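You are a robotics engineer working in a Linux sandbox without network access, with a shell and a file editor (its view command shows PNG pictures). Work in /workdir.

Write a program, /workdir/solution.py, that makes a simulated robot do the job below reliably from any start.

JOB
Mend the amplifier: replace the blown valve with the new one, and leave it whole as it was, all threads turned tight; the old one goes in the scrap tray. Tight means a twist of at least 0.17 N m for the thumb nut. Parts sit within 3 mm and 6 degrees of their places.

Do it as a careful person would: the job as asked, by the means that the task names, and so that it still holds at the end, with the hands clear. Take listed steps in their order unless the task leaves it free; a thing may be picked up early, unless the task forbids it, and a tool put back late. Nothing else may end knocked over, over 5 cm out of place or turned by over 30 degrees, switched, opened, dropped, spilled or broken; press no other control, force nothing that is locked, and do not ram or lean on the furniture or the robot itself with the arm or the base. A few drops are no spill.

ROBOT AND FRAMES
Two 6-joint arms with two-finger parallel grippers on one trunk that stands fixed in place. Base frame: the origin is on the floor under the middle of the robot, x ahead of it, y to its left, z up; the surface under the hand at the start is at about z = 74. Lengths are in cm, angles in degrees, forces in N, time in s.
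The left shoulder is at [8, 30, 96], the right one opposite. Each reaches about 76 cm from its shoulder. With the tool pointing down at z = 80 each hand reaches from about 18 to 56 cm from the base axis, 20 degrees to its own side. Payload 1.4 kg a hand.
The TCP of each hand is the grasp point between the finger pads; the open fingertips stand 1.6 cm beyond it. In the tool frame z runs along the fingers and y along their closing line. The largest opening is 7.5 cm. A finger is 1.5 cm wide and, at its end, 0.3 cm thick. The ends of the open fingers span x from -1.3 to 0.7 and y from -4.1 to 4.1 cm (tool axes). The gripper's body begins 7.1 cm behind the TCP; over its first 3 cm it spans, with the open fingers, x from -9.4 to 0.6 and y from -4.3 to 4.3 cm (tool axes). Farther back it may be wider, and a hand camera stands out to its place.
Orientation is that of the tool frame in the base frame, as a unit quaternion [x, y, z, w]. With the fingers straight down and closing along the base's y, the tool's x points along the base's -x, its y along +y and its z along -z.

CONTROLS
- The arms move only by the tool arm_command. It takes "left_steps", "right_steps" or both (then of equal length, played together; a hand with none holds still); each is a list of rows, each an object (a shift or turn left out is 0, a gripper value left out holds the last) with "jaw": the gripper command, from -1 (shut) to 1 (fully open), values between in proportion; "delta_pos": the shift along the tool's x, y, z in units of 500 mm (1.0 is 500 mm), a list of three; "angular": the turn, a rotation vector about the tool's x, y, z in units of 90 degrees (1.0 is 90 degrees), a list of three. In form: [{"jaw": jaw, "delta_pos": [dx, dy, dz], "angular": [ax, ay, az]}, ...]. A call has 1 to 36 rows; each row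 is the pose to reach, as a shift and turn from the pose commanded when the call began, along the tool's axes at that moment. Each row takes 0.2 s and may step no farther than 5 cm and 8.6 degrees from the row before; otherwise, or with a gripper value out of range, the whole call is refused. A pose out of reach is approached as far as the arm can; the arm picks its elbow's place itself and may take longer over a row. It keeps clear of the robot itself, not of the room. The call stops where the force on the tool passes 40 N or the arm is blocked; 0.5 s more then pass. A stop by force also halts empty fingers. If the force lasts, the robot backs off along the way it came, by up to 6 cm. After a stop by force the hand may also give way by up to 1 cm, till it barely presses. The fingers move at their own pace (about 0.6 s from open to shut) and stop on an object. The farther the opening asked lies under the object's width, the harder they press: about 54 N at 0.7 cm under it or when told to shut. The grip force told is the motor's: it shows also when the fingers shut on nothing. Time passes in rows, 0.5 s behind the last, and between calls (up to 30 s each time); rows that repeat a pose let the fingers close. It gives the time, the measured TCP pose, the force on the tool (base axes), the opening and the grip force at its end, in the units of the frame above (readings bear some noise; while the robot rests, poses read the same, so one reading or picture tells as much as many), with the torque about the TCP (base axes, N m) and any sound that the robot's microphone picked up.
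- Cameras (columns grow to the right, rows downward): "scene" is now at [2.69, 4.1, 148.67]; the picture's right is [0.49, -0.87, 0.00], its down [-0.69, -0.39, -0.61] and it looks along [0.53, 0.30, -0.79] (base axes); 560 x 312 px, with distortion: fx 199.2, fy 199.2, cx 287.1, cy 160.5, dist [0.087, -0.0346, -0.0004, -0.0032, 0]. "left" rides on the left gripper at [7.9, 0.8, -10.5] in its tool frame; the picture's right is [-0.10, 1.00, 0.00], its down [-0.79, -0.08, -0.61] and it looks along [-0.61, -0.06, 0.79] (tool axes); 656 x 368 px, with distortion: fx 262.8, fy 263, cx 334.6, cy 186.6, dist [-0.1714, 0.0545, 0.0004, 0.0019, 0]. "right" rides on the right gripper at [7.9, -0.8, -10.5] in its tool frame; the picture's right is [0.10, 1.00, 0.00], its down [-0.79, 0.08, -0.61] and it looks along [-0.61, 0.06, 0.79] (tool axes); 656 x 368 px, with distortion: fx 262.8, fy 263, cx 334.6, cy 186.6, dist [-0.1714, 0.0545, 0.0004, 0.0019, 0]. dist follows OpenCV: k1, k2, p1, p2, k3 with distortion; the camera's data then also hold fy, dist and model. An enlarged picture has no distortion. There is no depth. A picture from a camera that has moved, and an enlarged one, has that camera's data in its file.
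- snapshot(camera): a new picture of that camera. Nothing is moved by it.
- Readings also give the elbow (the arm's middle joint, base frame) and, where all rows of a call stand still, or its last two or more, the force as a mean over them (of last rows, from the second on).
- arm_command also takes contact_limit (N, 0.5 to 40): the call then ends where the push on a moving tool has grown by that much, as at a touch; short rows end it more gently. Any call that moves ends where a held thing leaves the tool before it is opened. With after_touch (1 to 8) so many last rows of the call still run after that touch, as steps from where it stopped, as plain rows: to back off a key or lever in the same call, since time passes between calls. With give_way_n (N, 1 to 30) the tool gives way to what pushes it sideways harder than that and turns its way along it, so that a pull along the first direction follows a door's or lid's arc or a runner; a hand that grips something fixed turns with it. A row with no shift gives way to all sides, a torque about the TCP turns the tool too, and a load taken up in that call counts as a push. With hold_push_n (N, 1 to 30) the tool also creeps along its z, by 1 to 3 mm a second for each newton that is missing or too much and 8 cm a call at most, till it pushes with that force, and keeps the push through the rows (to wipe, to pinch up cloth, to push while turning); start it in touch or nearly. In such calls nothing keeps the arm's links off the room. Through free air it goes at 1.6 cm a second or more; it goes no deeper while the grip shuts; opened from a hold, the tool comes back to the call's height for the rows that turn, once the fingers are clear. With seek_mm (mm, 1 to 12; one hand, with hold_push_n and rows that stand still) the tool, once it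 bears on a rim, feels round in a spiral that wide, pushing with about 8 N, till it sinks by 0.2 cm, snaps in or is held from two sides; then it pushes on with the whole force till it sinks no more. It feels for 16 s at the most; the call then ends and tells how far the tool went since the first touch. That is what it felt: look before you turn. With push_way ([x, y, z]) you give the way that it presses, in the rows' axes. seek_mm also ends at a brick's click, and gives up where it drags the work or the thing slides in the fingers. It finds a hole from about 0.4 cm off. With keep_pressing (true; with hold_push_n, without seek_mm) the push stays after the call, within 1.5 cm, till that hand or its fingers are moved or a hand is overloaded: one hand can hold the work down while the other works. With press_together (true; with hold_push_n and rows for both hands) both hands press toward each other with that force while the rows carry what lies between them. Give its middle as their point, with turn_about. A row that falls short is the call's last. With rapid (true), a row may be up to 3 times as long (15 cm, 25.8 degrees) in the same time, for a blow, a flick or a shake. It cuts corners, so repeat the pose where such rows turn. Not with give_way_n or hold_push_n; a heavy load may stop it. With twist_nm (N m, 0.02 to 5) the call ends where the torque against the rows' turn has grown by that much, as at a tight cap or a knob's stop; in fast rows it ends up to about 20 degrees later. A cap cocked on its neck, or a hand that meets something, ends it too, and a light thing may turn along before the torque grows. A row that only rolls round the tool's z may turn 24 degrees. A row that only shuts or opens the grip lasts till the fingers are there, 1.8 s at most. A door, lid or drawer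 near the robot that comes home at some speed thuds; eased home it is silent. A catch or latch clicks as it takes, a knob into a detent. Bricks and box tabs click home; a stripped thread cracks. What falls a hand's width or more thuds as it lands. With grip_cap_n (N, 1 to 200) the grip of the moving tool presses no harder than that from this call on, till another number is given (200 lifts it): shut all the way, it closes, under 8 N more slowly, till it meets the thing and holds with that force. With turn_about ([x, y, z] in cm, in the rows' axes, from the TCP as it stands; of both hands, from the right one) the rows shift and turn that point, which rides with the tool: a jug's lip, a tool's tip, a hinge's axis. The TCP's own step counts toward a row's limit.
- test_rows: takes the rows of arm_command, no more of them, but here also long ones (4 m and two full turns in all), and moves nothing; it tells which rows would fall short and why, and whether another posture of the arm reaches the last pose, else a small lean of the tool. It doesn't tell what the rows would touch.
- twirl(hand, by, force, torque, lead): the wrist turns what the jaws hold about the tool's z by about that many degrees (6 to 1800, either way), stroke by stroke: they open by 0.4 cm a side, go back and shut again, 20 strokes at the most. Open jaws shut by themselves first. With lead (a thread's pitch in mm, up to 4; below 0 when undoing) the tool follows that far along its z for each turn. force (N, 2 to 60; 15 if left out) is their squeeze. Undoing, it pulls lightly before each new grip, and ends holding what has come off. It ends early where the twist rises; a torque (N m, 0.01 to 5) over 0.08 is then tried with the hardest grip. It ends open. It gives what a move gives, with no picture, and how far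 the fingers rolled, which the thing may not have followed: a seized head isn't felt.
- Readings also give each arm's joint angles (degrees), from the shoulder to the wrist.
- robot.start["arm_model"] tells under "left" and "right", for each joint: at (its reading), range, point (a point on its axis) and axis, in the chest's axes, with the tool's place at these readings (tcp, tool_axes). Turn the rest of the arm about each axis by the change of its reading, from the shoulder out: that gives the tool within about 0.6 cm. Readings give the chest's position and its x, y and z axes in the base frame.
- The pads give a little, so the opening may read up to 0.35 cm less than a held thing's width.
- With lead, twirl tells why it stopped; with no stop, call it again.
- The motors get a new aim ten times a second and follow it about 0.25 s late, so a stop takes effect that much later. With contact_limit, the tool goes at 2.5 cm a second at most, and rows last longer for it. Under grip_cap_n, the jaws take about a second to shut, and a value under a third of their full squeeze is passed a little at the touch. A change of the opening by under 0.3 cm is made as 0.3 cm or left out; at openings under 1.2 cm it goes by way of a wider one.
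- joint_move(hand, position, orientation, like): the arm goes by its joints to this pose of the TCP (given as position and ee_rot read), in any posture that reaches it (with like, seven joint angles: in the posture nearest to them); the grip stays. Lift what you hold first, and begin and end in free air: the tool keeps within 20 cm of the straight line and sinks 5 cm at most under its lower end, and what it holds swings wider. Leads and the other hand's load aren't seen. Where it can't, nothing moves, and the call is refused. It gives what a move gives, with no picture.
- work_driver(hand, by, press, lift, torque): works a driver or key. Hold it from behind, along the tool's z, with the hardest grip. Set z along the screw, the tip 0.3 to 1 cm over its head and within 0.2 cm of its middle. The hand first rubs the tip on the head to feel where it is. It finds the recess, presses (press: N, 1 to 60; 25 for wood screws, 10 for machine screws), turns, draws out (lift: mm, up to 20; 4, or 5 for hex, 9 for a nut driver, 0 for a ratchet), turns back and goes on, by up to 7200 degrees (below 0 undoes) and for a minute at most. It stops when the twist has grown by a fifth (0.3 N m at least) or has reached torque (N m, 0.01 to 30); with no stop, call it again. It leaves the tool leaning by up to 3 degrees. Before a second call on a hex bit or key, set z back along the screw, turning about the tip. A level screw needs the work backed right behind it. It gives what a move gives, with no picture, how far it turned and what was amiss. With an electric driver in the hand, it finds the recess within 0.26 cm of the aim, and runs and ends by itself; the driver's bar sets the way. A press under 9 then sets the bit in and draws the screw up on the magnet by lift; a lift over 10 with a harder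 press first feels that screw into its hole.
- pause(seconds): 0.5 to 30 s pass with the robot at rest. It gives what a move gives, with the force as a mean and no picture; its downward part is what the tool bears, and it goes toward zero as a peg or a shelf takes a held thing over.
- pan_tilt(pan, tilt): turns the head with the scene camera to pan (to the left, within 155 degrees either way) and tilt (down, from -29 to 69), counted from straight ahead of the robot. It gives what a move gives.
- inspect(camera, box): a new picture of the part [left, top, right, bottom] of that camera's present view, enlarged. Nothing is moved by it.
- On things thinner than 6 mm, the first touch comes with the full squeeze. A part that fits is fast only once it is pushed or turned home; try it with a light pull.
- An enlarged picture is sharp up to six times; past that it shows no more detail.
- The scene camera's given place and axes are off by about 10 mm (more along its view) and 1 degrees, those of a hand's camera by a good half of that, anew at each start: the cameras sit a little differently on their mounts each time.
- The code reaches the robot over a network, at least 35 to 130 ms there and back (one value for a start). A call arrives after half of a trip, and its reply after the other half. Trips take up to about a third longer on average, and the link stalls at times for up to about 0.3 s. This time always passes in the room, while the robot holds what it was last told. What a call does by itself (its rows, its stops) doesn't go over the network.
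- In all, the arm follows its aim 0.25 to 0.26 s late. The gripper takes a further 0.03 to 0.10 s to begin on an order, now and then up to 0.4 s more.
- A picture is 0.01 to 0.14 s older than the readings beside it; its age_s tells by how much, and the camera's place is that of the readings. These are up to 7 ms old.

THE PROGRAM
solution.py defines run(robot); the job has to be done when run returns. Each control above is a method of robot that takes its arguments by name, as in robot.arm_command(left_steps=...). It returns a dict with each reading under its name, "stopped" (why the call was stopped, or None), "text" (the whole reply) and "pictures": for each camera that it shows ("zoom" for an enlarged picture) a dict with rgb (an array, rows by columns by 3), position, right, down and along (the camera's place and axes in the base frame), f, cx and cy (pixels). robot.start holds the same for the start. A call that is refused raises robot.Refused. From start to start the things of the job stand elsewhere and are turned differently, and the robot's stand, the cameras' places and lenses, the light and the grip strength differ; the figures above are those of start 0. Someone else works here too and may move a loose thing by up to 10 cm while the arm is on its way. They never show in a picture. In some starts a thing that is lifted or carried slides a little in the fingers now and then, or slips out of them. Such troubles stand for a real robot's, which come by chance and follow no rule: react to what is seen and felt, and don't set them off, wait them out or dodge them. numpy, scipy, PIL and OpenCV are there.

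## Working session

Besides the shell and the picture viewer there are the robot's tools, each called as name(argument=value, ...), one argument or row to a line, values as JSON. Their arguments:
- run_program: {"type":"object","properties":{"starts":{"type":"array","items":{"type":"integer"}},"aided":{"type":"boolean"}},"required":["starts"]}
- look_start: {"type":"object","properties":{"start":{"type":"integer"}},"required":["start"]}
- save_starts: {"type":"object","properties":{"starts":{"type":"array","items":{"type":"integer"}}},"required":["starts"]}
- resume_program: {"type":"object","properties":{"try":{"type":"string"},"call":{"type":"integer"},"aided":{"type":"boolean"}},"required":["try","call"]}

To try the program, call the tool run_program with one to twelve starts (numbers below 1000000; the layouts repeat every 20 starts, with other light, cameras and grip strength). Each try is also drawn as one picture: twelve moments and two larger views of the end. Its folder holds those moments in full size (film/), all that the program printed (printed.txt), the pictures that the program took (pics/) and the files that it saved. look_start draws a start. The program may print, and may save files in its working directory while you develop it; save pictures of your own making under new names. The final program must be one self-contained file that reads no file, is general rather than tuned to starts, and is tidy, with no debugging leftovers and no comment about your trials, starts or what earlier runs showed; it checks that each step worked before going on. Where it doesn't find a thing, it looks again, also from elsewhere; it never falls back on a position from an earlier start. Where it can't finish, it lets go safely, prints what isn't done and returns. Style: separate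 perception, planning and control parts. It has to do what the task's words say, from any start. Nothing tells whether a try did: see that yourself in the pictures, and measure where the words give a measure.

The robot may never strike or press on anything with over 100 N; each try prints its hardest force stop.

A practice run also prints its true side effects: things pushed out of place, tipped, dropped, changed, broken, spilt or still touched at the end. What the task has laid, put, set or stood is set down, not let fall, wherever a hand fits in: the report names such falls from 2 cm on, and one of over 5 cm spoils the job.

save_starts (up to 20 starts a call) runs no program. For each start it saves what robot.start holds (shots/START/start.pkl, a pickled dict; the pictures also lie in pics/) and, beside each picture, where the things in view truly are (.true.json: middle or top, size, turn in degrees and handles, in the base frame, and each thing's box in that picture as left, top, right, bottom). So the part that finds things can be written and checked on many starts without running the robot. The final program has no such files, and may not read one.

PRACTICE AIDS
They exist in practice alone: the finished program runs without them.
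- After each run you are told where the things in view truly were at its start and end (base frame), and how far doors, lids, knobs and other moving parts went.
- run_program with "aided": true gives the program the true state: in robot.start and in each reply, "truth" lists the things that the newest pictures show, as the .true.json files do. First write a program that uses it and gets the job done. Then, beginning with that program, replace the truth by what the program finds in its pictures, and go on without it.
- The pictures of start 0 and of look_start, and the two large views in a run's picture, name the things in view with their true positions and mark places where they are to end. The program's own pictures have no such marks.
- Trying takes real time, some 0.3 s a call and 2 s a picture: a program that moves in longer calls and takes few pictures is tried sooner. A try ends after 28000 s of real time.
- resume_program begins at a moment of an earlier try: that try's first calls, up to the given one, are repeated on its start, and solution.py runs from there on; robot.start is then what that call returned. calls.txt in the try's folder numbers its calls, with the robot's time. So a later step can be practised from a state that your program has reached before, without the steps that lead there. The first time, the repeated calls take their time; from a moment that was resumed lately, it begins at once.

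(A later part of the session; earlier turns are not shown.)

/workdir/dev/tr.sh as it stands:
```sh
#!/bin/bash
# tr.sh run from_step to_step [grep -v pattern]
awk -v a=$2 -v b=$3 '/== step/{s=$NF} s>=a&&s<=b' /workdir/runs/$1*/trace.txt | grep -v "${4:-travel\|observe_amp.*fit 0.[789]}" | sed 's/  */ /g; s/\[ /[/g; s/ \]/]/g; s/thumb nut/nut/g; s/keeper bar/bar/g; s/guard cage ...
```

View /workdir/pics/a.png

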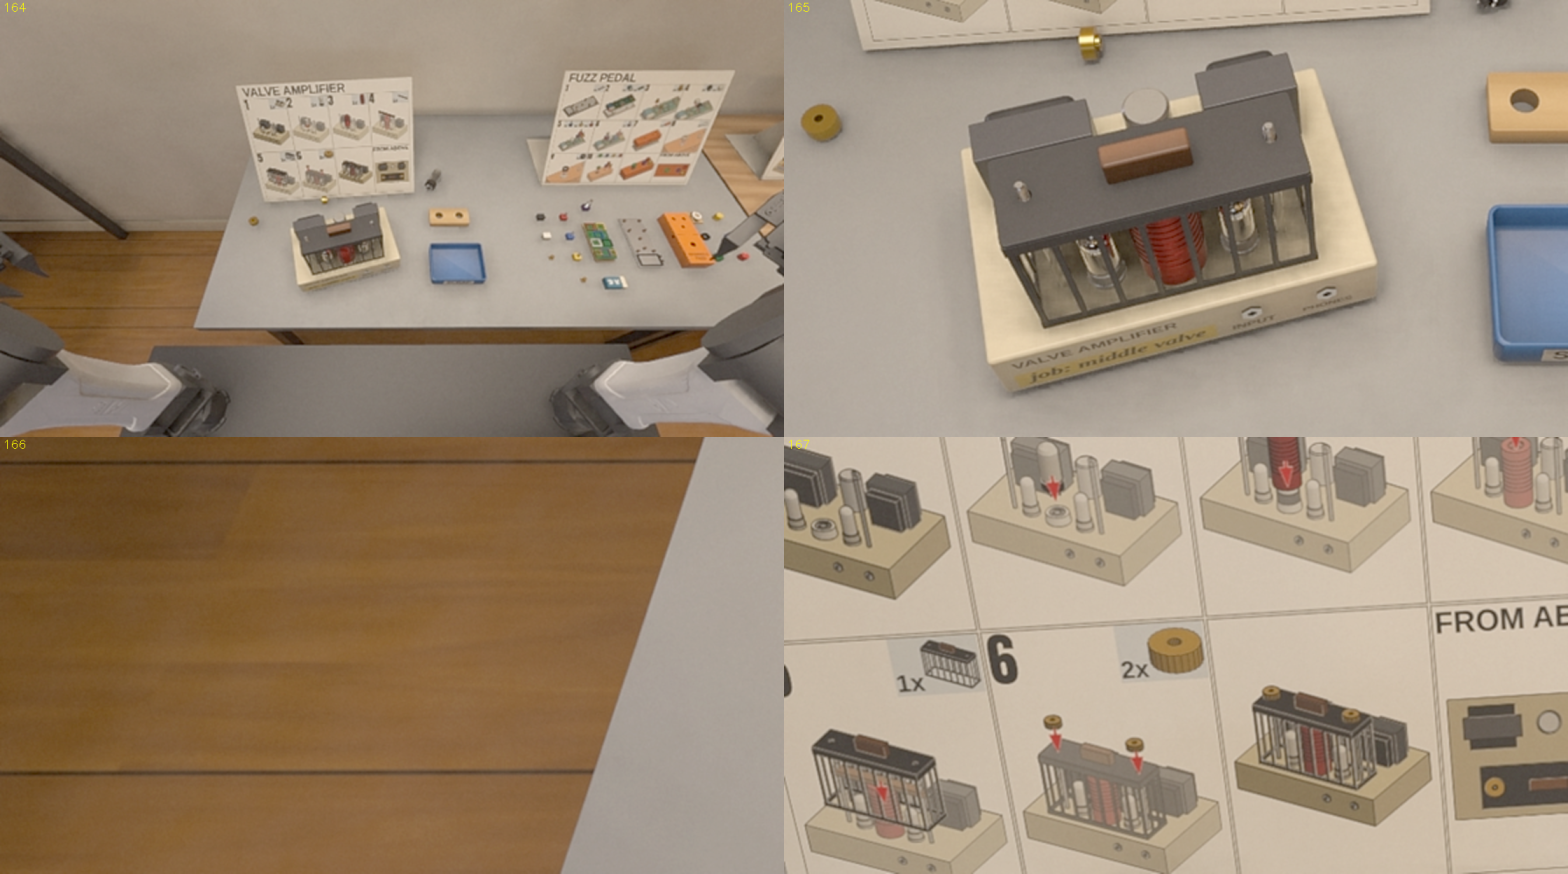

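```bash
cd /workdir/runs && ls; grep -l "left the tool" */trace.txt */printed.txt */calls.txt 2>/dev/null; grep -h "left the tool\|thud" */trace.txt | cut -c1-120; ls 023_start3 023_start3/film; tail -5 023_start3/calls.txt; cd ../dev; for s in 6 3 7 10; do echo "--- $s"; W=175 ./tr.sh 023_start$s 1 12 | grep "sight_load\|TROUBLE" | cut -c1-130; done
```

```text
002_start1
003_start3
004_start0
005_start0
006_start0
007_start0
008_start0
009_start0
010_start0
011_start0
012_start0
013_start0
014_start0
015_start0
016_start21
016_start22
016_start23
016_start24
016_start25
016_start26
016_start27
016_start28
016_start29
016_start30
017_start30
017_start31
017_start32
017_start33
017_start34
017_start35
017_start36
017_start37
017_start38
017_start39
017_start40
018_start0
019_start0
020_start14
020_start2
020_start6
020_start7
021_start14
021_start3
021_start6
021_start7
022_start14
022_start3
022_start6
022_start7
023_start10
023_start3
023_start6
023_start7
020_start2/trace.txt
020_start7/trace.txt
023_start10/trace.txt
023_start3/trace.txt
023_start6/trace.txt
015_start0/printed.txt
020_start2/printed.txt
020_start7/printed.txt
023_start10/printed.txt
023_start3/printed.txt
023_start6/printed.txt
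 127  338.2     !! stopped: stopped in row 19 (left hand): the held thing left the tool; the commanded pose is now the m
 127  338.2     !! TROUBLE the left arm was stopped (stopped in row 19 (left hand): the held thing left the tool; the co
 147  366.4     !! stopped: stopped in row 24 (left hand): the held thing left the tool; the commanded pose is now the m
 147  366.4     !! TROUBLE the left arm was stopped (stopped in row 24 (left hand): the held thing left the tool; the co
 168  395.2     !! stopped: stopped in row 23 (left hand): the held thing left the tool; the commanded pose is now the m
 168  395.2     !! TROUBLE the left arm was stopped (stopped in row 23 (left hand): the held thing left the tool; the co
  61  147.7     !! stopped: stopped in row 20 (left hand): the held thing left the tool; the commanded pose is now the m
  61  147.7     !! TROUBLE the left arm was stopped (stopped in row 20 (left hand): the held thing left the tool; the co
  83  177.8     !! stopped: stopped in row 22 (left hand): the held thing left the tool; the commanded pose is now the m
  83  177.8     !! TROUBLE the left arm was stopped (stopped in row 22 (left hand): the held thing left the tool; the co
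 102  205.0     !! stopped: stopped in row 22 (left hand): the held thing left the tool; the commanded pose is now the m
 102  205.0     !! TROUBLE the left arm was stopped (stopped in row 22 (left hand): the held thing left the tool; the co
 706 1089.7   !! stopped: stopped in row 12 (right hand): the held thing left the tool; the commanded pose is now the me
 706 1089.7   !! TROUBLE the right arm was stopped (stopped in row 12 (right hand): the held thing left the tool; the co
 731 1123.1   !! stopped: stopped in row 12 (right hand): the held thing left the tool; the commanded pose is now the me
 731 1123.1   !! TROUBLE the right arm was stopped (stopped in row 12 (right hand): the held thing left the tool; the co
 790 1213.9   !! stopped: stopped in row 11 (right hand): the held thing left the tool; the commanded pose is now the me
 790 1213.9   !! TROUBLE the right arm was stopped (stopped in row 11 (right hand): the held thing left the tool; the co
 840 1290.0   !! stopped: stopped in row 12 (right hand): the held thing left the tool; the commanded pose is now the me
 840 1290.0   !! TROUBLE the right arm was stopped (stopped in row 12 (right hand): the held thing left the tool; the co
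 153  263.8     !! stopped: stopped in row 5 (left hand): the held thing left the tool; the commanded pose is now the me
 153  263.8     heard thud
 153  263.8     !! TROUBLE the left arm was stopped (stopped in row 5 (left hand): the held thing left the tool; the com
 151  274.5     !! stopped: stopped in row 6 (left hand): the held thing left the tool; the commanded pose is now the me
 151  274.5     heard thud
 151  274.5     !! TROUBLE the left arm was stopped (stopped in row 6 (left hand): the held thing left the tool; the com
023_start3:
calls.txt
film
film.png
log.pkl
pics
printed.txt
solution.py
trace.txt

023_start3/film:
00_0s.png
01_43s.png
02_69s.png
03_111s.png
04_142s.png
05_207s.png
06_259s.png
07_335s.png
08_414s.png
09_577s.png
10_615s.png
11_627s.png
456 622.8 s inspect
457 624.7 s arm_command
458 625.4 s arm_command
459 626.2 s arm_command
460 627.2 s arm_command
--- 6
 93 164.9 sight_load(left, nut) -> nut at [49.94 37.62 79.78] err [1.14 -0.68 -0.02] tilt 0.2/1 
 151 274.5 !! TROUBLE the left arm was stopped (stopped in row 6 (left hand): the held thing left the tool; the commanded pose is 
 177 306.9 sight_load(left, cage) -> cage at [32.18 30.06 84.6] err [1.18 -0.54 0.] tilt 1.8/2 
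 199 336.9 sight_load(left, bar) -> bar at [32.16 9.76 79.35] err [0.36 -0.94 -0.05] tilt 0.7/1 
 223 367.5 sight_load(left, shield) -> shield at [41.93 36.87 83.47] err [1.13 -0.53 -0.03] tilt 0.3/1 
 246 403.9 sight_load(left, old) -> old at [42.7 -5.89 81.46] err [-0. -1.19 -0.04] tilt 62.8/61 
 265 433.0 sight_load(right, new) -> new at [49.18 -15.87 79.1] err [-0.52 -1.27 -0.3] tilt 94.2/93 
 279 462.8 sight_load(left, new) -> new at [43.1 16.95 90.83] err [0.7 -1.05 -0.07] tilt 1.0/2 
 313 503.5 sight_load(left, shield) -> shield at [42.95 17.12 96.29] err [0.65 -0.98 -0.11] tilt 1.1/1 
 352 557.0 sight_load(left, bar) -> bar at [43.25 16.73 93.56] err [0.55 -0.97 -0.04] tilt 0.4/0 
 409 631.7 sight_load(left, cage) -> cage at [42.01 16.96 98.14] err [0.61 -0.94 -0.06] tilt 2.4/3 
 452 685.7 sight_load(left, nut) -> nut at [41.62 10.31 94.38] err [0.62 -0.89 -0.12] tilt 0.9/1 
 534 827.1 sight_load(left, nut) -> nut at [44.59 23.83 94.8] err [0.89 -0.97 -0.2] tilt 0.1/0 
--- 3
 92 161.1 sight_load(left, nut) -> nut at [51.79 36.91 79.6] err [1.39 -0.19 0.] tilt 0.4/0 
 153 263.8 !! TROUBLE the left arm was stopped (stopped in row 5 (left hand): the held thing left the tool; the commanded pose is 
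 183 297.7 sight_load(left, cage) -> cage at [36.57 33.52 85.06] err [1.27 -0.38 -0.14] tilt 2.0/2 
 205 320.2 sight_load(left, bar) -> bar at [27.53 9.09 79.55] err [0.93 -0.51 -0.05] tilt 0.3/0 
 226 345.8 sight_load(left, shield) -> shield at [30.12 -2.89 83.3] err [0.92 -0.49 0.1] tilt 0.4/1 
 252 387.0 sight_load(right, old) -> old at [37.66 -16.09 81.28] err [0.26 -0.49 -0.82] tilt 61.8/62 
 277 414.0 sight_load(right, new) -> new at [64.57 -12.14 78.54] err [0.47 -1.04 0.24] tilt 111.2/124 
 291 444.5 sight_load(left, new) -> new at [38.8 10.24 90.35] err [1. -0.26 -0.15] tilt 14.5/12 
 323 479.7 sight_load(left, shield) -> shield at [38.53 9.93 96.77] err [1.13 -0.37 -0.13] tilt 0.7/0 
 368 530.0 sight_load(left, bar) -> bar at [38.78 10.34 93.55] err [0.98 -0.36 -0.05] tilt 0.8/1 
 400 566.5 sight_load(left, cage) -> cage at [38.05 10.2 98.56] err [1.15 -0.2 -0.04] tilt 1.5/2 
 431 604.5 !! TROUBLE found no way to move the nut
 438 611.2 !! TROUBLE found no way to move the nut
 444 615.0 !! TROUBLE found no way to move the nut
 450 618.9 !! TROUBLE found no way to move the nut
 456 622.6 !! TROUBLE found no way to move the nut
--- 7
 93 166.8 sight_load(left, nut) -> nut at [33.87 24.91 79.45] err [0.87 0.31 -0.15] tilt 0.2/0 
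 151 259.0 !! TROUBLE the fingers lost the nut
 209 345.1 sight_load(left, nut) -> nut at [33.86 -8.03 79.66] err [0.96 -0.03 -0.04] tilt 0.2/1 
 233 373.5 sight_load(left, cage) -> cage at [35.25 10.49 84.41] err [1.05 -0.21 0.11] tilt 2.0/2 
 256 401.8 sight_load(left, bar) -> bar at [46.05 29.74 79.35] err [1.25 0.14 -0.25] tilt 0.6/1 
 276 427.1 sight_load(left, shield) -> shield at [41.17 -4.95 83.28] err [0.77 -0.45 -0.02] tilt 0.3/1 
 299 453.5 sight_load(left, old) -> old at [49.72 11.8 90.22] err [0.82 -0.2 0.02] tilt 1.5/1 
 313 483.2 sight_load(right, old) -> old at [42.2 -19.76 80.43] err [-0.1 0.14 -0.27] tilt 89.5/91 
 337 515.2 sight_load(right, new) -> new at [62.2 -6.85 79.34] err [0.4 -0.55 -0.56] tilt 93.7/91 
 352 539.6 sight_load(left, new) -> new at [49.54 11.8 90.82] err [0.84 -0.2 -0.18] tilt 2.9/3 
 392 586.9 sight_load(left, shield) -> shield at [49.13 11.43 96.79] err [0.83 -0.17 -0.11] tilt 1.0/1 
 434 639.0 sight_load(left, bar) -> bar at [50.18 12.15 93.36] err [0.88 -0.25 -0.14] tilt 0.4/1 
 472 682.5 sight_load(left, cage) -> cage at [48.84 11.55 98.06] err [0.84 -0.15 -0.14] tilt 2.9/3 
 521 752.6 sight_load(left, nut) -> nut at [50.18 5.2 94.71] err [0.98 -0.2 -0.09] tilt 0.2/1 
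 693 1009.5 sight_load(left, nut) -> nut at [48.86 18.47 94.59] err [0.96 -0.13 -0.21] tilt 0.8/1 
--- 10
 97 167.8 sight_load(right, nut) -> nut at [39.22 -46.96 79.62] err [-0.28 -0.36 -0.08] tilt 1.8/1 
 158 280.1 sight_load(right, nut) -> nut at [31.91 -38.12 79.71] err [-0.39 -0.22 -0.09] tilt 0.4/0 
 181 317.9 sight_load(right, cage) -> cage at [50.11 -7.88 83.73] err [-0.39 -0.08 0.13] tilt 2.4/2 
 203 344.8 sight_load(right, bar) -> bar at [36.09 -20.11 79.41] err [-0.31 0.09 -0.09] tilt 0.1/0 
 227 374.0 sight_load(right, shield) -> shield at [28. -33.92 83.38] err [-0.1 -0.22 -0.02] tilt 0.4/1 
 253 414.3 sight_load(right, old) -> old at [25.81 -48.27 81.41] err [-0.19 -0.07 0.21] tilt 73.0/73 
 273 445.6 sight_load(right, new) -> new at [44.95 -25.45 90.91] err [-0.25 -0.05 -0.19] tilt 1.5/1 
 316 500.8 sight_load(right, shield) -> shield at [44.74 -25.68 96.58] err [-0.16 0.02 -0.02] tilt 0.8/1 
 361 553.7 sight_load(right, bar) -> bar at [44.93 -25.44 93.58] err [-0.27 -0.04 -0.12] tilt 0.6/0 
 399 604.3 sight_load(right, cage) -> cage at [44.62 -25.05 98.65] err [-0.28 -0.05 0.05] tilt 1.9/1 
 439 656.6 sight_load(right, nut) -> nut at [38.86 -29.34 94.56] err [-0.24 -0.04 -0.04] tilt 0.5/1 
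 613 943.9 !! TROUBLE the nut does not get tight
 706 1089.7 !! TROUBLE the right arm was stopped (stopped in row 12 (right hand): the held thing left the tool; the commanded pose
 731 1123.1 !! TROUBLE the right arm was stopped (stopped in row 12 (right hand): the held thing left the tool; the commanded pose
 790 1213.9 !! TROUBLE the right arm was stopped (stopped in row 11 (right hand): the held thing left the tool; the commanded pose
 840 1290.0 !! TROUBLE the right arm was stopped (stopped in row 12 (right hand): the held thing left the tool; the commanded pose
```

```bash
cd /workdir/dev && wc -l p*.py hooks.py && cat p8_skills.py
```

```text
   140 p0_geometry.py
    60 p1_arm.py
   418 p2_fit.py
   151 p2b_search.py
   129 p3_models.py
   113 p4_calib.py
   176 p5_control.py
   177 p6_world.py
   515 p7_plan.py
   662 p8_skills.py
    28 pl1.py
   148 hooks.py
  2717 total


# =============================================================================
# Control: moving about and looking
# =============================================================================

def required(plan, purpose):
    if plan is None:
        raise Trouble(f"found no way to {purpose}")
    return plan


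class Lookout:
    """Moves the arms through free air and keeps the world up to date from pictures."""

    def __init__(self, rig):
        self.rig, self.arms, self.calibration = rig, rig.arms, rig.calibration
        self.world = World(rig.calibration, rig.arms)
        self.planner = Planner(self.world)

    def travel(self, arm, goal, opening=None, room=2.4):
        path = self.planner.route(arm, goal, max(arm.opening, opening or 0), room)
        arm.droop = np.zeros(6)
        arm.follow(required(path, f"move the {arm.hand} hand there"), step=4.8, opening=opening)

    def rest(self, arm, room=3.5):
        if gap(arm.pose, self.planner.rest_pose(arm.hand))[0] > 4:
            self.travel(arm, self.planner.rest_pose(arm.hand), room=room)

    def engage(self, hand):
        """A hand's arm, with the other arm out of its way."""
        self.rest(self.arms[other_hand(hand)])
        return self.arms[hand]

    def picture_of(self, camera, thing, pose=None, margin=8):
        corners = corners_of(self.world.shape(thing))
        return self.rig.picture(camera, apply(thing.pose if pose is None else pose, corners), margin)

    def measure_mount(self, arm):
        """Find where a hand's camera sits from how it sees the fingers at different openings."""
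        fit, good = None, 0
        for opening in (7.5, 3.0, 5.0, 4.0):
            if abs(arm.opening - opening) > 0.3:
                arm.play([arm.aim] * 2, opening)
            view = self.rig.picture(arm.hand, apply(arm.pose, [(1, -6, -4), (1, 6, -4), (0, 0, 3)]))
            latest = self.world.fit_fingers(view, fit)
            if latest.support > 0.6:
                fit, good = latest, good + 1
            if good == 2:
                break
        if fit:
            self.calibration.mount[arm.hand] = inverse(fit.pose) @ CAMERA_MOUNT[arm.hand]

    def calibrate(self, arm):
        """Learn an arm's errors by looking at the amplifier from several sides."""
        target, good = apply(self.world.chassis.pose, (0, 2, 11)), 0
        for tool in self.planner.viewpoints(arm.hand, target, (24, 30, 37, 45), 6, 6):
            self.travel(arm, tool, Arm.OPEN, room=5.5)
            good += self.sight_amplifier(arm.hand)
            if good == 3:
                return
        if not good:
            raise Trouble(f"the {arm.hand} hand's camera does not find the amplifier")

    def sight_amplifier(self, camera):
        return self.world.observe_amplifier(self.picture_of(camera, self.world.chassis)) is not None

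    def need_amplifier(self, arm):
        if not self.sight_amplifier(arm.hand):
            raise Trouble("the amplifier is not where it was")

    def sight(self, thing, *cameras):
        """Correct the place of a thing on the table, or look for it if someone has moved it."""
        likely = None
        for camera in cameras:
            fit = self.world.fit_resting(self.picture_of(camera, thing, margin=25), thing, thing.pose, 0.6, 4)
            if fit.amount > 25 and fit.support > thing.sure:
                thing.put(fit.pose)
                return
            if fit.amount > 25 and fit.support > 0.52 and np.linalg.norm(thing.middle(fit.pose) - thing.middle()) < 1.2:
                likely = fit
        thing.lose()
        self.find_in(self.rig.picture(cameras[0]), thing)
        if likely and not thing.known:
            thing.put(likely.pose)
        if not thing.known:
            raise Trouble(f"the {thing.name} is not where it was")

    def sight_load(self, arm, thing):
        """Correct where a thing sits in the hand."""
        view = self.picture_of(arm.hand, thing, margin=25)
        fit = self.world.fit_gripped(view, thing, 0.25, 2.5)
        if fit.support < 0.75:
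            wide = self.world.fit_gripped(view, thing, 0.8, 12)
            fit = wide if wide.support > fit.support + 0.1 else fit
        if fit.support > 0.5:
            thing.put(fit.pose, arm)

    def outlooks(self):
        """Views of the table: from the head, then from the hands."""
        yield self.rig.overview(0.0)
        for arm in self.arms.values():
            self.rest(arm)
        for pan in (25.0, -25.0):
            yield self.rig.overview(pan)
        for y, x in zip(*combinations((0, 25, -25), (40, 65))) if self.world.chassis.known else ():
            arm = self.arms["left" if y > 0 else "right"]
            if self.world.load(arm) is None:
                for tool in self.planner.viewpoints(arm.hand, np.array([x, y, TABLE]), (38, 45), 5, 1):
                    self.travel(self.engage(arm.hand), tool, Arm.OPEN, room=4)
                    yield self.rig.picture(arm.hand)

    def find_in(self, view, thing):
        """Look closely at the likeliest places in a view for a lost thing."""
        for guess in self.world.guesses(view, thing):
            close = self.picture_of(view.camera, thing, guess, margin=14)
            fit = self.world.recognise(close, thing, thing.middle(guess) if thing is not self.world.chassis
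                                       else guess[:3, 3], 2.5)
            if fit and thing is self.world.chassis:
                self.calibration.place_amplifier(fit.pose)
                thing.known = self.world.observe_amplifier(close) is not None
            elif fit:
                thing.put(fit.pose)
            if thing.known:
                return

    def survey(self, needed, optional=()):
        """Find the things that are lost, and map the table."""
        for number, view in enumerate(self.outlooks()):
            if number == 0 and self.world.chassis.known:
                self.world.chassis.known = self.sight_amplifier("scene")
            for thing in [*needed, *optional] if number == 0 else needed:
                if not thing.known:
                    self.find_in(self.rig.place_view(view), thing)
            if number == 0:
                self.world.map_table(self.rig.place_view(view))
            if all(thing.known for thing in needed):
                break
        else:
            raise Trouble("cannot find the " + " and the ".join(thing.name for thing in needed if not thing.known))
        if number:
            for arm in self.arms.values():
                self.rest(arm)
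            self.world.map_table(self.rig.overview(0.0))


# =============================================================================
# Control: handling the parts
# =============================================================================

class Fitting:
    """A gripped part on its way down to its seat. `aside` and heights count from that seat."""

    def __init__(self, arm, chassis, part, pose):
        self.arm, self.chassis, self.part, self.handling = arm, chassis, part, HANDLING[part.name]
        self.seat = inverse(chassis.pose) @ pose
        self.aside, self.guided = np.zeros(2), False

    def tool(self, height, offset=(0, 0), spin=0.0):
        return (self.chassis.pose @ shift(*(self.aside + offset), height) @ self.seat @ turn_z(spin)
                @ inverse(self.part.offset))

    def place(self):
        x, y, height = (inverse(self.chassis.pose) @ self.part.pose)[:3, 3] - self.seat[:3, 3]
        return np.array([x, y]), height

    def line_up(self, height):
        self.arm.move(self.tool(height), step=0.6)
        self.arm.settle(self.tool(height), self.part.offset[:3, 3], 0.4 * self.handling.capture, 0.6, tries=4)

    def wiggle(self, height, size):
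        """Slide the part to and fro across its place while it bears down lightly."""
        angles = np.radians(144 * np.arange(10))
        tools = [self.tool(height, size * np.array([np.cos(a), np.sin(a)]), 3 * size * (n % 3 - 1))
                 for n, a in enumerate(angles)] + [self.tool(height)]
        self.arm.play([self.arm.aim_for(tool) for tool in tools for _ in range(2)])

    def lower(self, goal, enough):
        """Go down in short steps toward a height, till the part is below `enough`."""
        search, misses, height = HoleSearch(self.aside, self.handling.capture), 0, self.place()[1]
        while True:
            aim = max(height - 1.4, goal)
            self.arm.move(self.tool(aim), step=0.35 if misses or aim < 1.5 else 0.7, rest=1)
            at, reached = self.place()
            if reached > aim + 0.6 and enough < reached < self.handling.slides and misses % 2 == 0:
                self.wiggle(reached - 0.7, min(0.7, 0.3 + 0.1 * misses))
                (at, sunk), self.guided = self.place(), True
                if sunk < reached - 0.35:
                    self.aside, height = at, sunk
                    continue
            if reached < enough and aim < goal + 0.6:
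                break
            if reached <= aim + 0.6:
                height = aim
                continue
            misses += 1
            if misses > 14:
                raise Trouble(f"the {self.part.name} does not go on")
            search.missed(self.aside, at)
            self.aside, height = search.best(), reached + 0.4
            self.line_up(height)
        if misses:
            self.aside, self.guided = at, True


class Hands(Lookout):
    """Grasps, carries, sets down and mates parts."""

    def grasp(self, thing, hold, pose):
        """Close a hand on a thing. Returns False if it has to be planned anew."""
        handling, arm, fitted = HANDLING[thing.name], self.engage(hold.hand), self.world.fitted(thing)
        grasp = handling.grasps[hold.grasp]
        thing.put(pose, thing.carrier)
        self.travel(arm, backed_off(pose @ grasp, HOVER), self.planner.opening(arm.hand, thing, pose @ grasp))
        for _ in range(2):
            before = thing.pose @ grasp
            if fitted:
                self.need_amplifier(arm)
            else:
                self.sight(thing, arm.hand)
            tool = thing.pose @ grasp
            if (np.array(gap(pose @ grasp, tool)) > (1.6, 7)).any() or self.calibration.margin(arm.hand, tool) < 1.5:
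                return False
            if gap(before, tool)[0] < 0.5:
                break
            arm.move(backed_off(tool, HOVER - 1), step=1)
        arm.move(backed_off(tool, 2.5), step=1.2)
        arm.settle(backed_off(tool, 2.5), PINCH, 0.2, 1.5, tries=2)
        arm.move(tool, step=0.8)
        if gap(arm.pose, tool)[0] > 0.9:
            raise Trouble(f"something keeps the fingers from the {thing.name}")
        arm.settle(tool, PINCH, 0.1, 1.0, tries=3)
        arm.close(handling.force)
        if not arm.grips(handling.width):
            raise Trouble(f"the fingers missed the {thing.name}")
        thing.grasp = hold.grasp
        return True

    def learn_bias(self, arm, part):
        """A gripped part on its seat is at a known place, which shows how its fit errs."""
        part.bias = np.eye(4)
        if self.sight_amplifier(arm.hand):
            fit = self.world.fit_gripped(self.picture_of(arm.hand, part, margin=25), part, 0.25, 2.5)
            if fit.support > 0.6 and np.linalg.norm(part.middle(fit.pose) - part.middle()) < 0.6:
                part.bias = inverse(arm.pose) @ fit.pose @ inverse(part.pose) @ arm.pose

    def take_over(self, arm, thing, pose=None):
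        """Note that a thing now rides with a hand, whose pads have centred and squared it."""
        grasp = shift(-PINCH) @ inverse(HANDLING[thing.name].grasps[thing.grasp])
        slip = shift(-PINCH) @ inverse(arm.pose) @ (thing.pose if pose is None else pose) @ inverse(grasp)
        x, _, z, _, swing, _ = to_twist(slip)
        thing.put(arm.pose @ shift(PINCH) @ from_twist([x, 0, z, 0, swing, 0]) @ grasp, arm)

    def lift(self, arm, thing):
        """Take a gripped thing straight up off the table or the amplifier."""
        handling, tool = HANDLING[thing.name], arm.pose
        height = handling.lift if self.world.fitted(thing) else HOVER
        arm.droop = np.zeros(6)
        if self.world.fitted(thing) and handling.snaps:
            for rise in (1.2, 2.0, 2.8, 3.6):
                arm.move(raised(tool, rise), step=0.4, rest=1)
                if arm.pose[2, 3] > tool[2, 3] + 0.4 + 0.3 * rise:
                    break
            else:
                arm.relax()
                raise Trouble(f"the {thing.name} does not come out")
        self.take_over(arm, thing, arm.pose @ inverse(tool) @ thing.pose)
        arm.move(raised(tool, max(2.0, arm.pose[2, 3] - tool[2, 3])), step=0.6)
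        arm.move(raised(tool, height), step=1.2)
        arm.settle(raised(tool, height), PINCH, 0.8, 5, tries=1)
        if not arm.grips(handling.width) or arm.pose[2, 3] < tool[2, 3] + height - 1.5:
            raise Trouble(f"the {thing.name} did not come along")

    def hand_over(self, valve, giving, taking):
        giver, taker = self.arms[giving.hand], self.arms[taking.hand]
        grasp, back = VALVE_HANDLING.grasps[taking.grasp], shift(0, 0, -HandOvers.BACK)
        self.sight_load(giver, valve)
        pose, spin = required(self.planner.hand_over(valve, giving, taking), f"pass the {valve.name} across")
        self.travel(giver, pose @ inverse(valve.offset))
        self.travel(taker, valve.pose @ spin @ grasp @ back, VALVE_HANDLING.opening + 0.4)
        view = self.picture_of(taker.hand, valve, margin=30)
        doubt = self.calibration.camera_doubt(view) + spread(shift(valve.middle()), 0.35, 2)
        fit = fit_body([view], valve.pose, valve.solids, doubt, self.world.surroundings(view, valve), spacing=5)
        pose = (fit.pose if fit.support > 0.6 else valve.pose) @ spin
        taker.move(pose @ grasp @ shift(0, 0, -3), step=1.2)
        taker.settle(pose @ grasp @ shift(0, 0, -3), PINCH, 0.15, 1.5, tries=2)
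        taker.move(pose @ grasp, step=0.8)
        taker.settle(pose @ grasp, PINCH, 0.12, 1.5, tries=2)
        taker.close(VALVE_HANDLING.force)
        if not taker.grips(VALVE_HANDLING.width):
            raise Trouble(f"the {taker.hand} hand missed the {valve.name}")
        valve.grasp, valve.bias = taking.grasp, np.eye(4)
        self.take_over(taker, valve, pose)
        giver.open(VALVE_HANDLING.opening)
        giver.move(giver.pose @ back, step=1.2)
        if not taker.grips(VALVE_HANDLING.width):
            raise Trouble(f"the {valve.name} slipped")

    def bring(self, thing, place, liked=None):
        """Get a thing into a hand that can put it at a place. Returns that arm and the pose."""
        for _ in range(8):
            plan = required(self.planner.transfer(thing, place(), liked=liked), f"move the {thing.name}")
< truncated lines 317-341 >
        for depth in (0.55, 1.1, 1.7, 2.3):
            arm.move(raised(tool, -depth - lag), step=0.4, rest=1)
            if arm.pose[2, 3] - tool[2, 3] + depth > 0.35:
                self.release(arm, thing)
                return
        raise Trouble(f"nothing bears the {thing.name}")

    def mate(self, arm, part, pose, bottom=0.0):
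        """Feel a part down onto its seat, or to `bottom` above it. The hand keeps its grip."""
        handling, fitting = HANDLING[part.name], Fitting(arm, self.world.chassis, part, pose)
        self.travel(arm, fitting.tool(handling.lift))
        self.need_amplifier(arm)
        self.sight_load(arm, part)
        arm.move(fitting.tool(handling.lift), step=1)
        for catch, following in zip((None, *handling.catches), (*handling.catches, None)):
            if following is None:
                fitting.lower(bottom - 0.6, (bottom + catch) / 2)
                break
            fitting.lower(following + 0.4, following + 1.0)
            if not fitting.guided and (catch is None or catch - following > 5):
                self.sight_amplifier(arm.hand)
            fitting.line_up(following + 0.4)
        if handling.slides:
            fitting.wiggle(bottom - 0.6, 0.3)
        arm.relax()
        part.put(self.world.chassis.pose @ shift(0, 0, bottom) @ fitting.seat, self.world.chassis)

    def press_home(self, arm, part):
        """Push a gripped part down till it snaps in, or at least withstands a light pull."""
        tool, foot, self.rig.sounds = arm.pose, part.pose[:3, 3], ""
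        arm.close(40)
        for force in (12, 21, 27, 32, 36):
            arm.push(tool, foot, force)
            if "snap" in self.rig.sounds:
                break
        arm.push(tool, foot, 0)
        if "snap" not in self.rig.sounds:
            tool = arm.pose
            arm.push(tool, foot, -5)
            risen = arm.pose[2, 3] - tool[2, 3]
            arm.push(tool, foot, 3)
            if risen > 0.3:
                raise Trouble(f"the {part.name} did not snap in")

    def check_seated(self, arm, part):
        """See that a part sits on its seat."""
        self.need_amplifier(arm)
        fit = self.world.fit_seated(self.picture_of(arm.hand, part, margin=20), part)
        off = np.linalg.norm(part.middle(fit.pose) - part.middle(self.world.chassis.pose @ part.seat))
        if fit.support < 0.5 or off > 0.6:
            part.lose()
            raise Trouble(f"the {part.name} does not sit right")


# =============================================================================
# Control: turning a thumb nut
# =============================================================================

class Wrench:
    """A hand at a thumb nut. Spins count counter-clockwise, in the nut's seat frame."""

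    PITCH, FREE = 0.1, 0.6
    GENTLE, FIRM, TIGHT = 15, 200, 0.28

    def __init__(self, arm, chassis, nut, grasp, low, high):
        self.arm, self.chassis, self.nut = arm, chassis, nut
        self.handling = HANDLING[nut.name]
        self.grasp, self.low, self.high = self.handling.grasps[grasp], low, high
        self.middle = self.spin = (low + high) / 2
        self.height = 0.0

    def nut_pose(self, spin=None):
        return self.chassis.pose @ self.nut.seat @ shift(0, 0, self.height) @ turn_z(self.spin if spin is None else spin)

    def tool(self):
        return self.nut_pose() @ self.grasp

    def sweep(self, end, threaded, pull=0.0):
        """Motor poses for a turn to a spin, following the thread or not."""
        aims, count = [], max(1, int(np.ceil(abs(end - self.spin) / 24)))
        for spin in np.linspace(self.spin, end, count + 1)[1:]:
            self.height = np.clip(self.height + threaded * self.PITCH * (spin - self.spin) / 360, 0, self.FREE)
            self.spin = spin
            aims.append(self.arm.aim_for(raised(self.tool(), pull)))
        return aims

    def wind_back(self, spin):
        """Open the fingers and turn them to a spin."""
        self.arm.open(self.handling.opening - 0.1)
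        self.arm.play(self.sweep(spin, False), rapid=True)
        self.arm.settle(self.tool(), PINCH, 0.15, 3.0, tries=1)

    def stroke(self, end, force, pull=0.0):
        """Grip the nut and turn it to a spin. Returns the number of turns."""
        turns = abs(end - self.spin) / 360
        self.arm.play([self.arm.aim] * 2 + self.sweep(end, True, pull), 0, rapid=True, grip_cap_n=force)
        self.nut.put(self.nut_pose(), self.chassis)
        if not self.arm.grips(self.handling.width):
            raise Trouble("the fingers lost the thumb nut")
        return turns

    def comes_off(self):
        """Pull lightly, and take the nut away if it follows."""
        self.arm.move(raised(self.tool(), 2.0), step=0.5, rest=1)
        if self.arm.pose[2, 3] < self.tool()[2, 3] + 0.9:
            self.arm.move(raised(self.tool(), 0.2), step=0.5)
            return False
        self.arm.play(self.sweep(self.middle, False, pull=2.2), rapid=True)
        self.arm.move(raised(self.tool(), HOVER), step=1.2)
        self.nut.put(self.arm.pose @ inverse(self.grasp), self.arm)
        return True

    def twist(self, force):
        """The torque that a short clockwise turn from a fresh grip meets, beyond the joints' friction."""
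        self.arm.open(self.handling.opening - 0.1)
        self.arm.play(self.sweep(self.middle + 22, False) + self.sweep(self.middle + 12, False), rapid=True)
        friction = self.arm.reading("torque")[2]
        self.arm.close(force)
        self.arm.play(self.sweep(self.middle, True) + 2 * self.sweep(self.middle - 12, True), rapid=True)
        return self.arm.reading("torque")[2] - friction


# =============================================================================
# The job
# =============================================================================

class Repair(Hands):
    """The steps of the job. Each goes on from whatever state its thing is in."""

    ATTEMPTS = 5

    def __init__(self, rig):
        super().__init__(rig)
        self.holds = {}

    def steps(self):
        world = self.world
        steps = [("finding the parts", self.prepare, None)]
        steps += [(f"taking off the {part.name}", self.take_off, part) for part in world.covers]
        steps += [("scrapping the blown valve", self.scrap, world.old_valve)]
        steps += [(f"fitting the {part.name}", self.fit_part, part) for part in (world.new_valve, *world.covers[:1:-1])]
        steps += [("tightening a thumb nut", self.fit_nut, nut) for nut in world.nuts[::-1]]
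        return steps + [("checking the amplifier", self.finish, None)]

    def wake(self):
        """Raise the hands from wherever they start, and move them out of the head's view."""
        for arm in self.arms.values():
            rises = np.arange(0, 12.1, 2)
            arm.move(raised(arm.pose, rises[self.calibration.margin(arm.hand, raised(arm.pose, rises)) > 0].max(initial=0)))
            self.measure_mount(arm)
            self.rest(arm)

    def prepare(self, _):
        world = self.world
        self.wake()
        self.survey([world.chassis])
        for arm in self.arms.values():
            self.calibrate(self.engage(arm.hand))
        for arm in self.arms.values():
            self.rest(arm)
        self.survey([world.chassis, world.tray, world.new_valve], [world.stand])
        self.planner.allot_spots()

    def wrench_for(self, nut, hold=None):
        hold, low, high = required(self.planner.strokes(nut, hold), "turn the thumb nut")
        wrench = Wrench(self.arms[hold.hand], self.world.chassis, nut, hold.grasp, low, high)
        if self.world.fitted(nut):
            wrench.height = nut.offset[2, 3] - nut.seat[2, 3]
            if not any(self.grasp(nut, hold, wrench.nut_pose()) for _ in range(2)):
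                raise Trouble("the amplifier has moved")
        return wrench

    def unscrew(self, nut):
        wrench = self.wrench_for(nut)
        arm, turns = wrench.arm, wrench.height / wrench.PITCH
        if turns == 0:
            self.learn_bias(arm, nut)
        for count in itertools.count():
            if count:
                wrench.wind_back(wrench.low)
            if count % 5 == 1:
                self.sight_amplifier(arm.hand)
            last = turns + (wrench.high - wrench.spin) / 360 > 5.7
            turns += wrench.stroke(wrench.high, wrench.FIRM if count < 2 else 30, pull=0.7 * last)
            if last and wrench.comes_off():
                return
            if turns > 12:
                raise Trouble("the thumb nut does not come off")

    def take_off(self, part):
        if part.carrier is None:
            return
        if part in self.world.nuts and self.world.fitted(part):
            self.unscrew(part)
        if part not in self.planner.spots or self.planner.transfer(part, self.planner.spot(part)) is None:
            self.planner.allot_spots()
        arm, pose = self.bring(part, lambda: required(self.planner.spot(part), f"put the {part.name} aside"))
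        self.holds[part] = Hold(arm.hand, part.grasp)
        self.travel(arm, raised(pose @ inverse(part.offset), HOVER))
        self.sight_load(arm, part)
        self.set_down(arm, part, pose)
        part.put(level(part.pose))
        self.sight(part, arm.hand)

    def scrap(self, valve):
        tray = self.world.tray
        for _ in range(3):
            arm, pose = self.bring(valve, self.planner.in_tray)
            in_tray, before = inverse(tray.pose) @ pose, tray.pose
            self.travel(arm, raised(pose @ inverse(valve.offset), HOVER))
            self.sight_load(arm, valve)
            self.sight(tray, arm.hand, "scene")
            if (np.array(gap(before, tray.pose)) < (1.5, 8)).all():
                break
        else:
            raise Trouble("the scrap tray does not stay in its place")
        self.set_down(arm, valve, tray.pose @ in_tray)
        self.rest(arm)
        if not self.world.tray_is_filled(self.picture_of("scene", tray)):
            valve.lose()
            raise Trouble("the blown valve is not in the tray")
        self.world.things.remove(valve)

    def fit_part(self, part):
        handling, arm = HANDLING[part.name], None
        if not self.world.fitted(part):
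            place = self.planner.socket if part is self.world.new_valve else lambda: self.planner.seat(part)
            arm, pose = self.bring(part, place, self.holds.get(part))
            self.mate(arm, part, pose)
            if handling.snaps and angle_between(arm.pose[:3, 2], -UP) > 33:
                self.release(arm, part, self.world.chassis)
                arm = None
        if handling.snaps:
            while arm is None:
                hold, pose = required(self.planner.pressing(part), f"press the {part.name} home")
                arm = self.arms[hold.hand] if self.grasp(part, hold, pose) else None
            self.press_home(arm, part)
        if arm:
            self.release(arm, part, self.world.chassis)
            self.check_seated(arm, part)

    def fit_nut(self, nut):
        if self.world.fitted(nut):
            wrench = self.wrench_for(nut)
        else:
            arm, _ = self.bring(nut, lambda: self.planner.seat(nut), self.holds.get(nut))
            wrench = self.wrench_for(nut, Hold(arm.hand, nut.grasp))
            self.mate(arm, nut, wrench.nut_pose(), wrench.FREE)
            wrench.height = wrench.FREE
        arm, needed = wrench.arm, wrench.height / wrench.PITCH + 0.3
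        turns = 0.0
        for count in itertools.count():
            if count:
                wrench.wind_back(wrench.high)
            if count % 5 == 1:
                self.sight_amplifier(arm.hand)
            turns += wrench.stroke(wrench.low, wrench.GENTLE, pull=-0.25)
            if turns > needed and all(wrench.twist(force) > least for force, least in ((35, 0.13), (54, 0.2), (54, 0.2))):
                break
            if turns > 13:
                raise Trouble("the thumb nut does not get tight")
        self.release(arm, nut, self.world.chassis)
        nut.offset = nut.seat

    def finish(self, _):
        for arm in self.arms.values():
            self.rest(arm)
        self.rig.overview(0.0)
        if not self.sight_amplifier("scene"):
            raise Trouble("the amplifier does not look as it did")

    def back_off(self):
        """Note what has slipped, open the hands that carry nothing, and get them into free air."""
        for arm in self.arms.values():
            thing = self.world.load(arm)
            if thing and not arm.grips(HANDLING[thing.name].width):
                thing.lose()
            if self.world.load(arm) is None and arm.reading("gripper_force") > 4:
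                arm.relax()
                arm.open(min(Arm.OPEN, max(arm.opening + 1.3, 3.5)))
        for arm in sorted(self.arms.values(), key=lambda one: self.world.load(one) is not None):
            arm.move(self.planner.way_out(arm), step=1.0)
            if self.world.load(arm) is None:
                self.rest(arm)

    def recover(self, thing):
        """After a trouble, look at everything afresh."""
        self.back_off()
        world = self.world
        if thing and not thing.known and thing.seat is not None and world.chassis.known:
            self.rig.overview(0.0)
            seat = world.chassis.pose @ thing.seat
            if np.linalg.norm((thing.pose - seat)[:2, 3]) < 2:
                if world.fit_seated(self.picture_of("scene", thing, seat), thing).support > 0.7:
                    thing.put(seat, world.chassis)
        lost = [one for one in world.things if not one.known and one.carrier is None and one is not world.stand]
        self.survey([world.chassis, *lost])

    def give_up(self):
        """Put down what is in the hands, if there is a way, and move them clear."""
        for action in (self.back_off, self.put_down, self.back_off):
            try:
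                action()
            except Trouble as trouble:
                print(f"While letting go: {trouble}.")

    def put_down(self):
        for arm in self.arms.values():
            thing = self.world.load(arm)
            if thing in self.world.covers:
                self.take_off(thing)
            elif thing:
                self.scrap(thing)

    def run(self):
        """Returns the steps that are not done."""
        steps = self.steps()
        for number, (label, step, thing) in enumerate(steps):
            for attempt in range(self.ATTEMPTS):
                try:
                    if attempt:
                        self.recover(thing)
                    step(thing)
                    break
                except Trouble as trouble:
                    print(f"While {label}: {trouble}.")
            else:
                self.give_up()
                return [label for label, _, _ in steps[number:]]
        return []


def run(robot):
    undone = Repair(Rig(robot)).run()
    print("Not done: " + "; ".join(undone) + "." if undone else "The amplifier is mended.")
```

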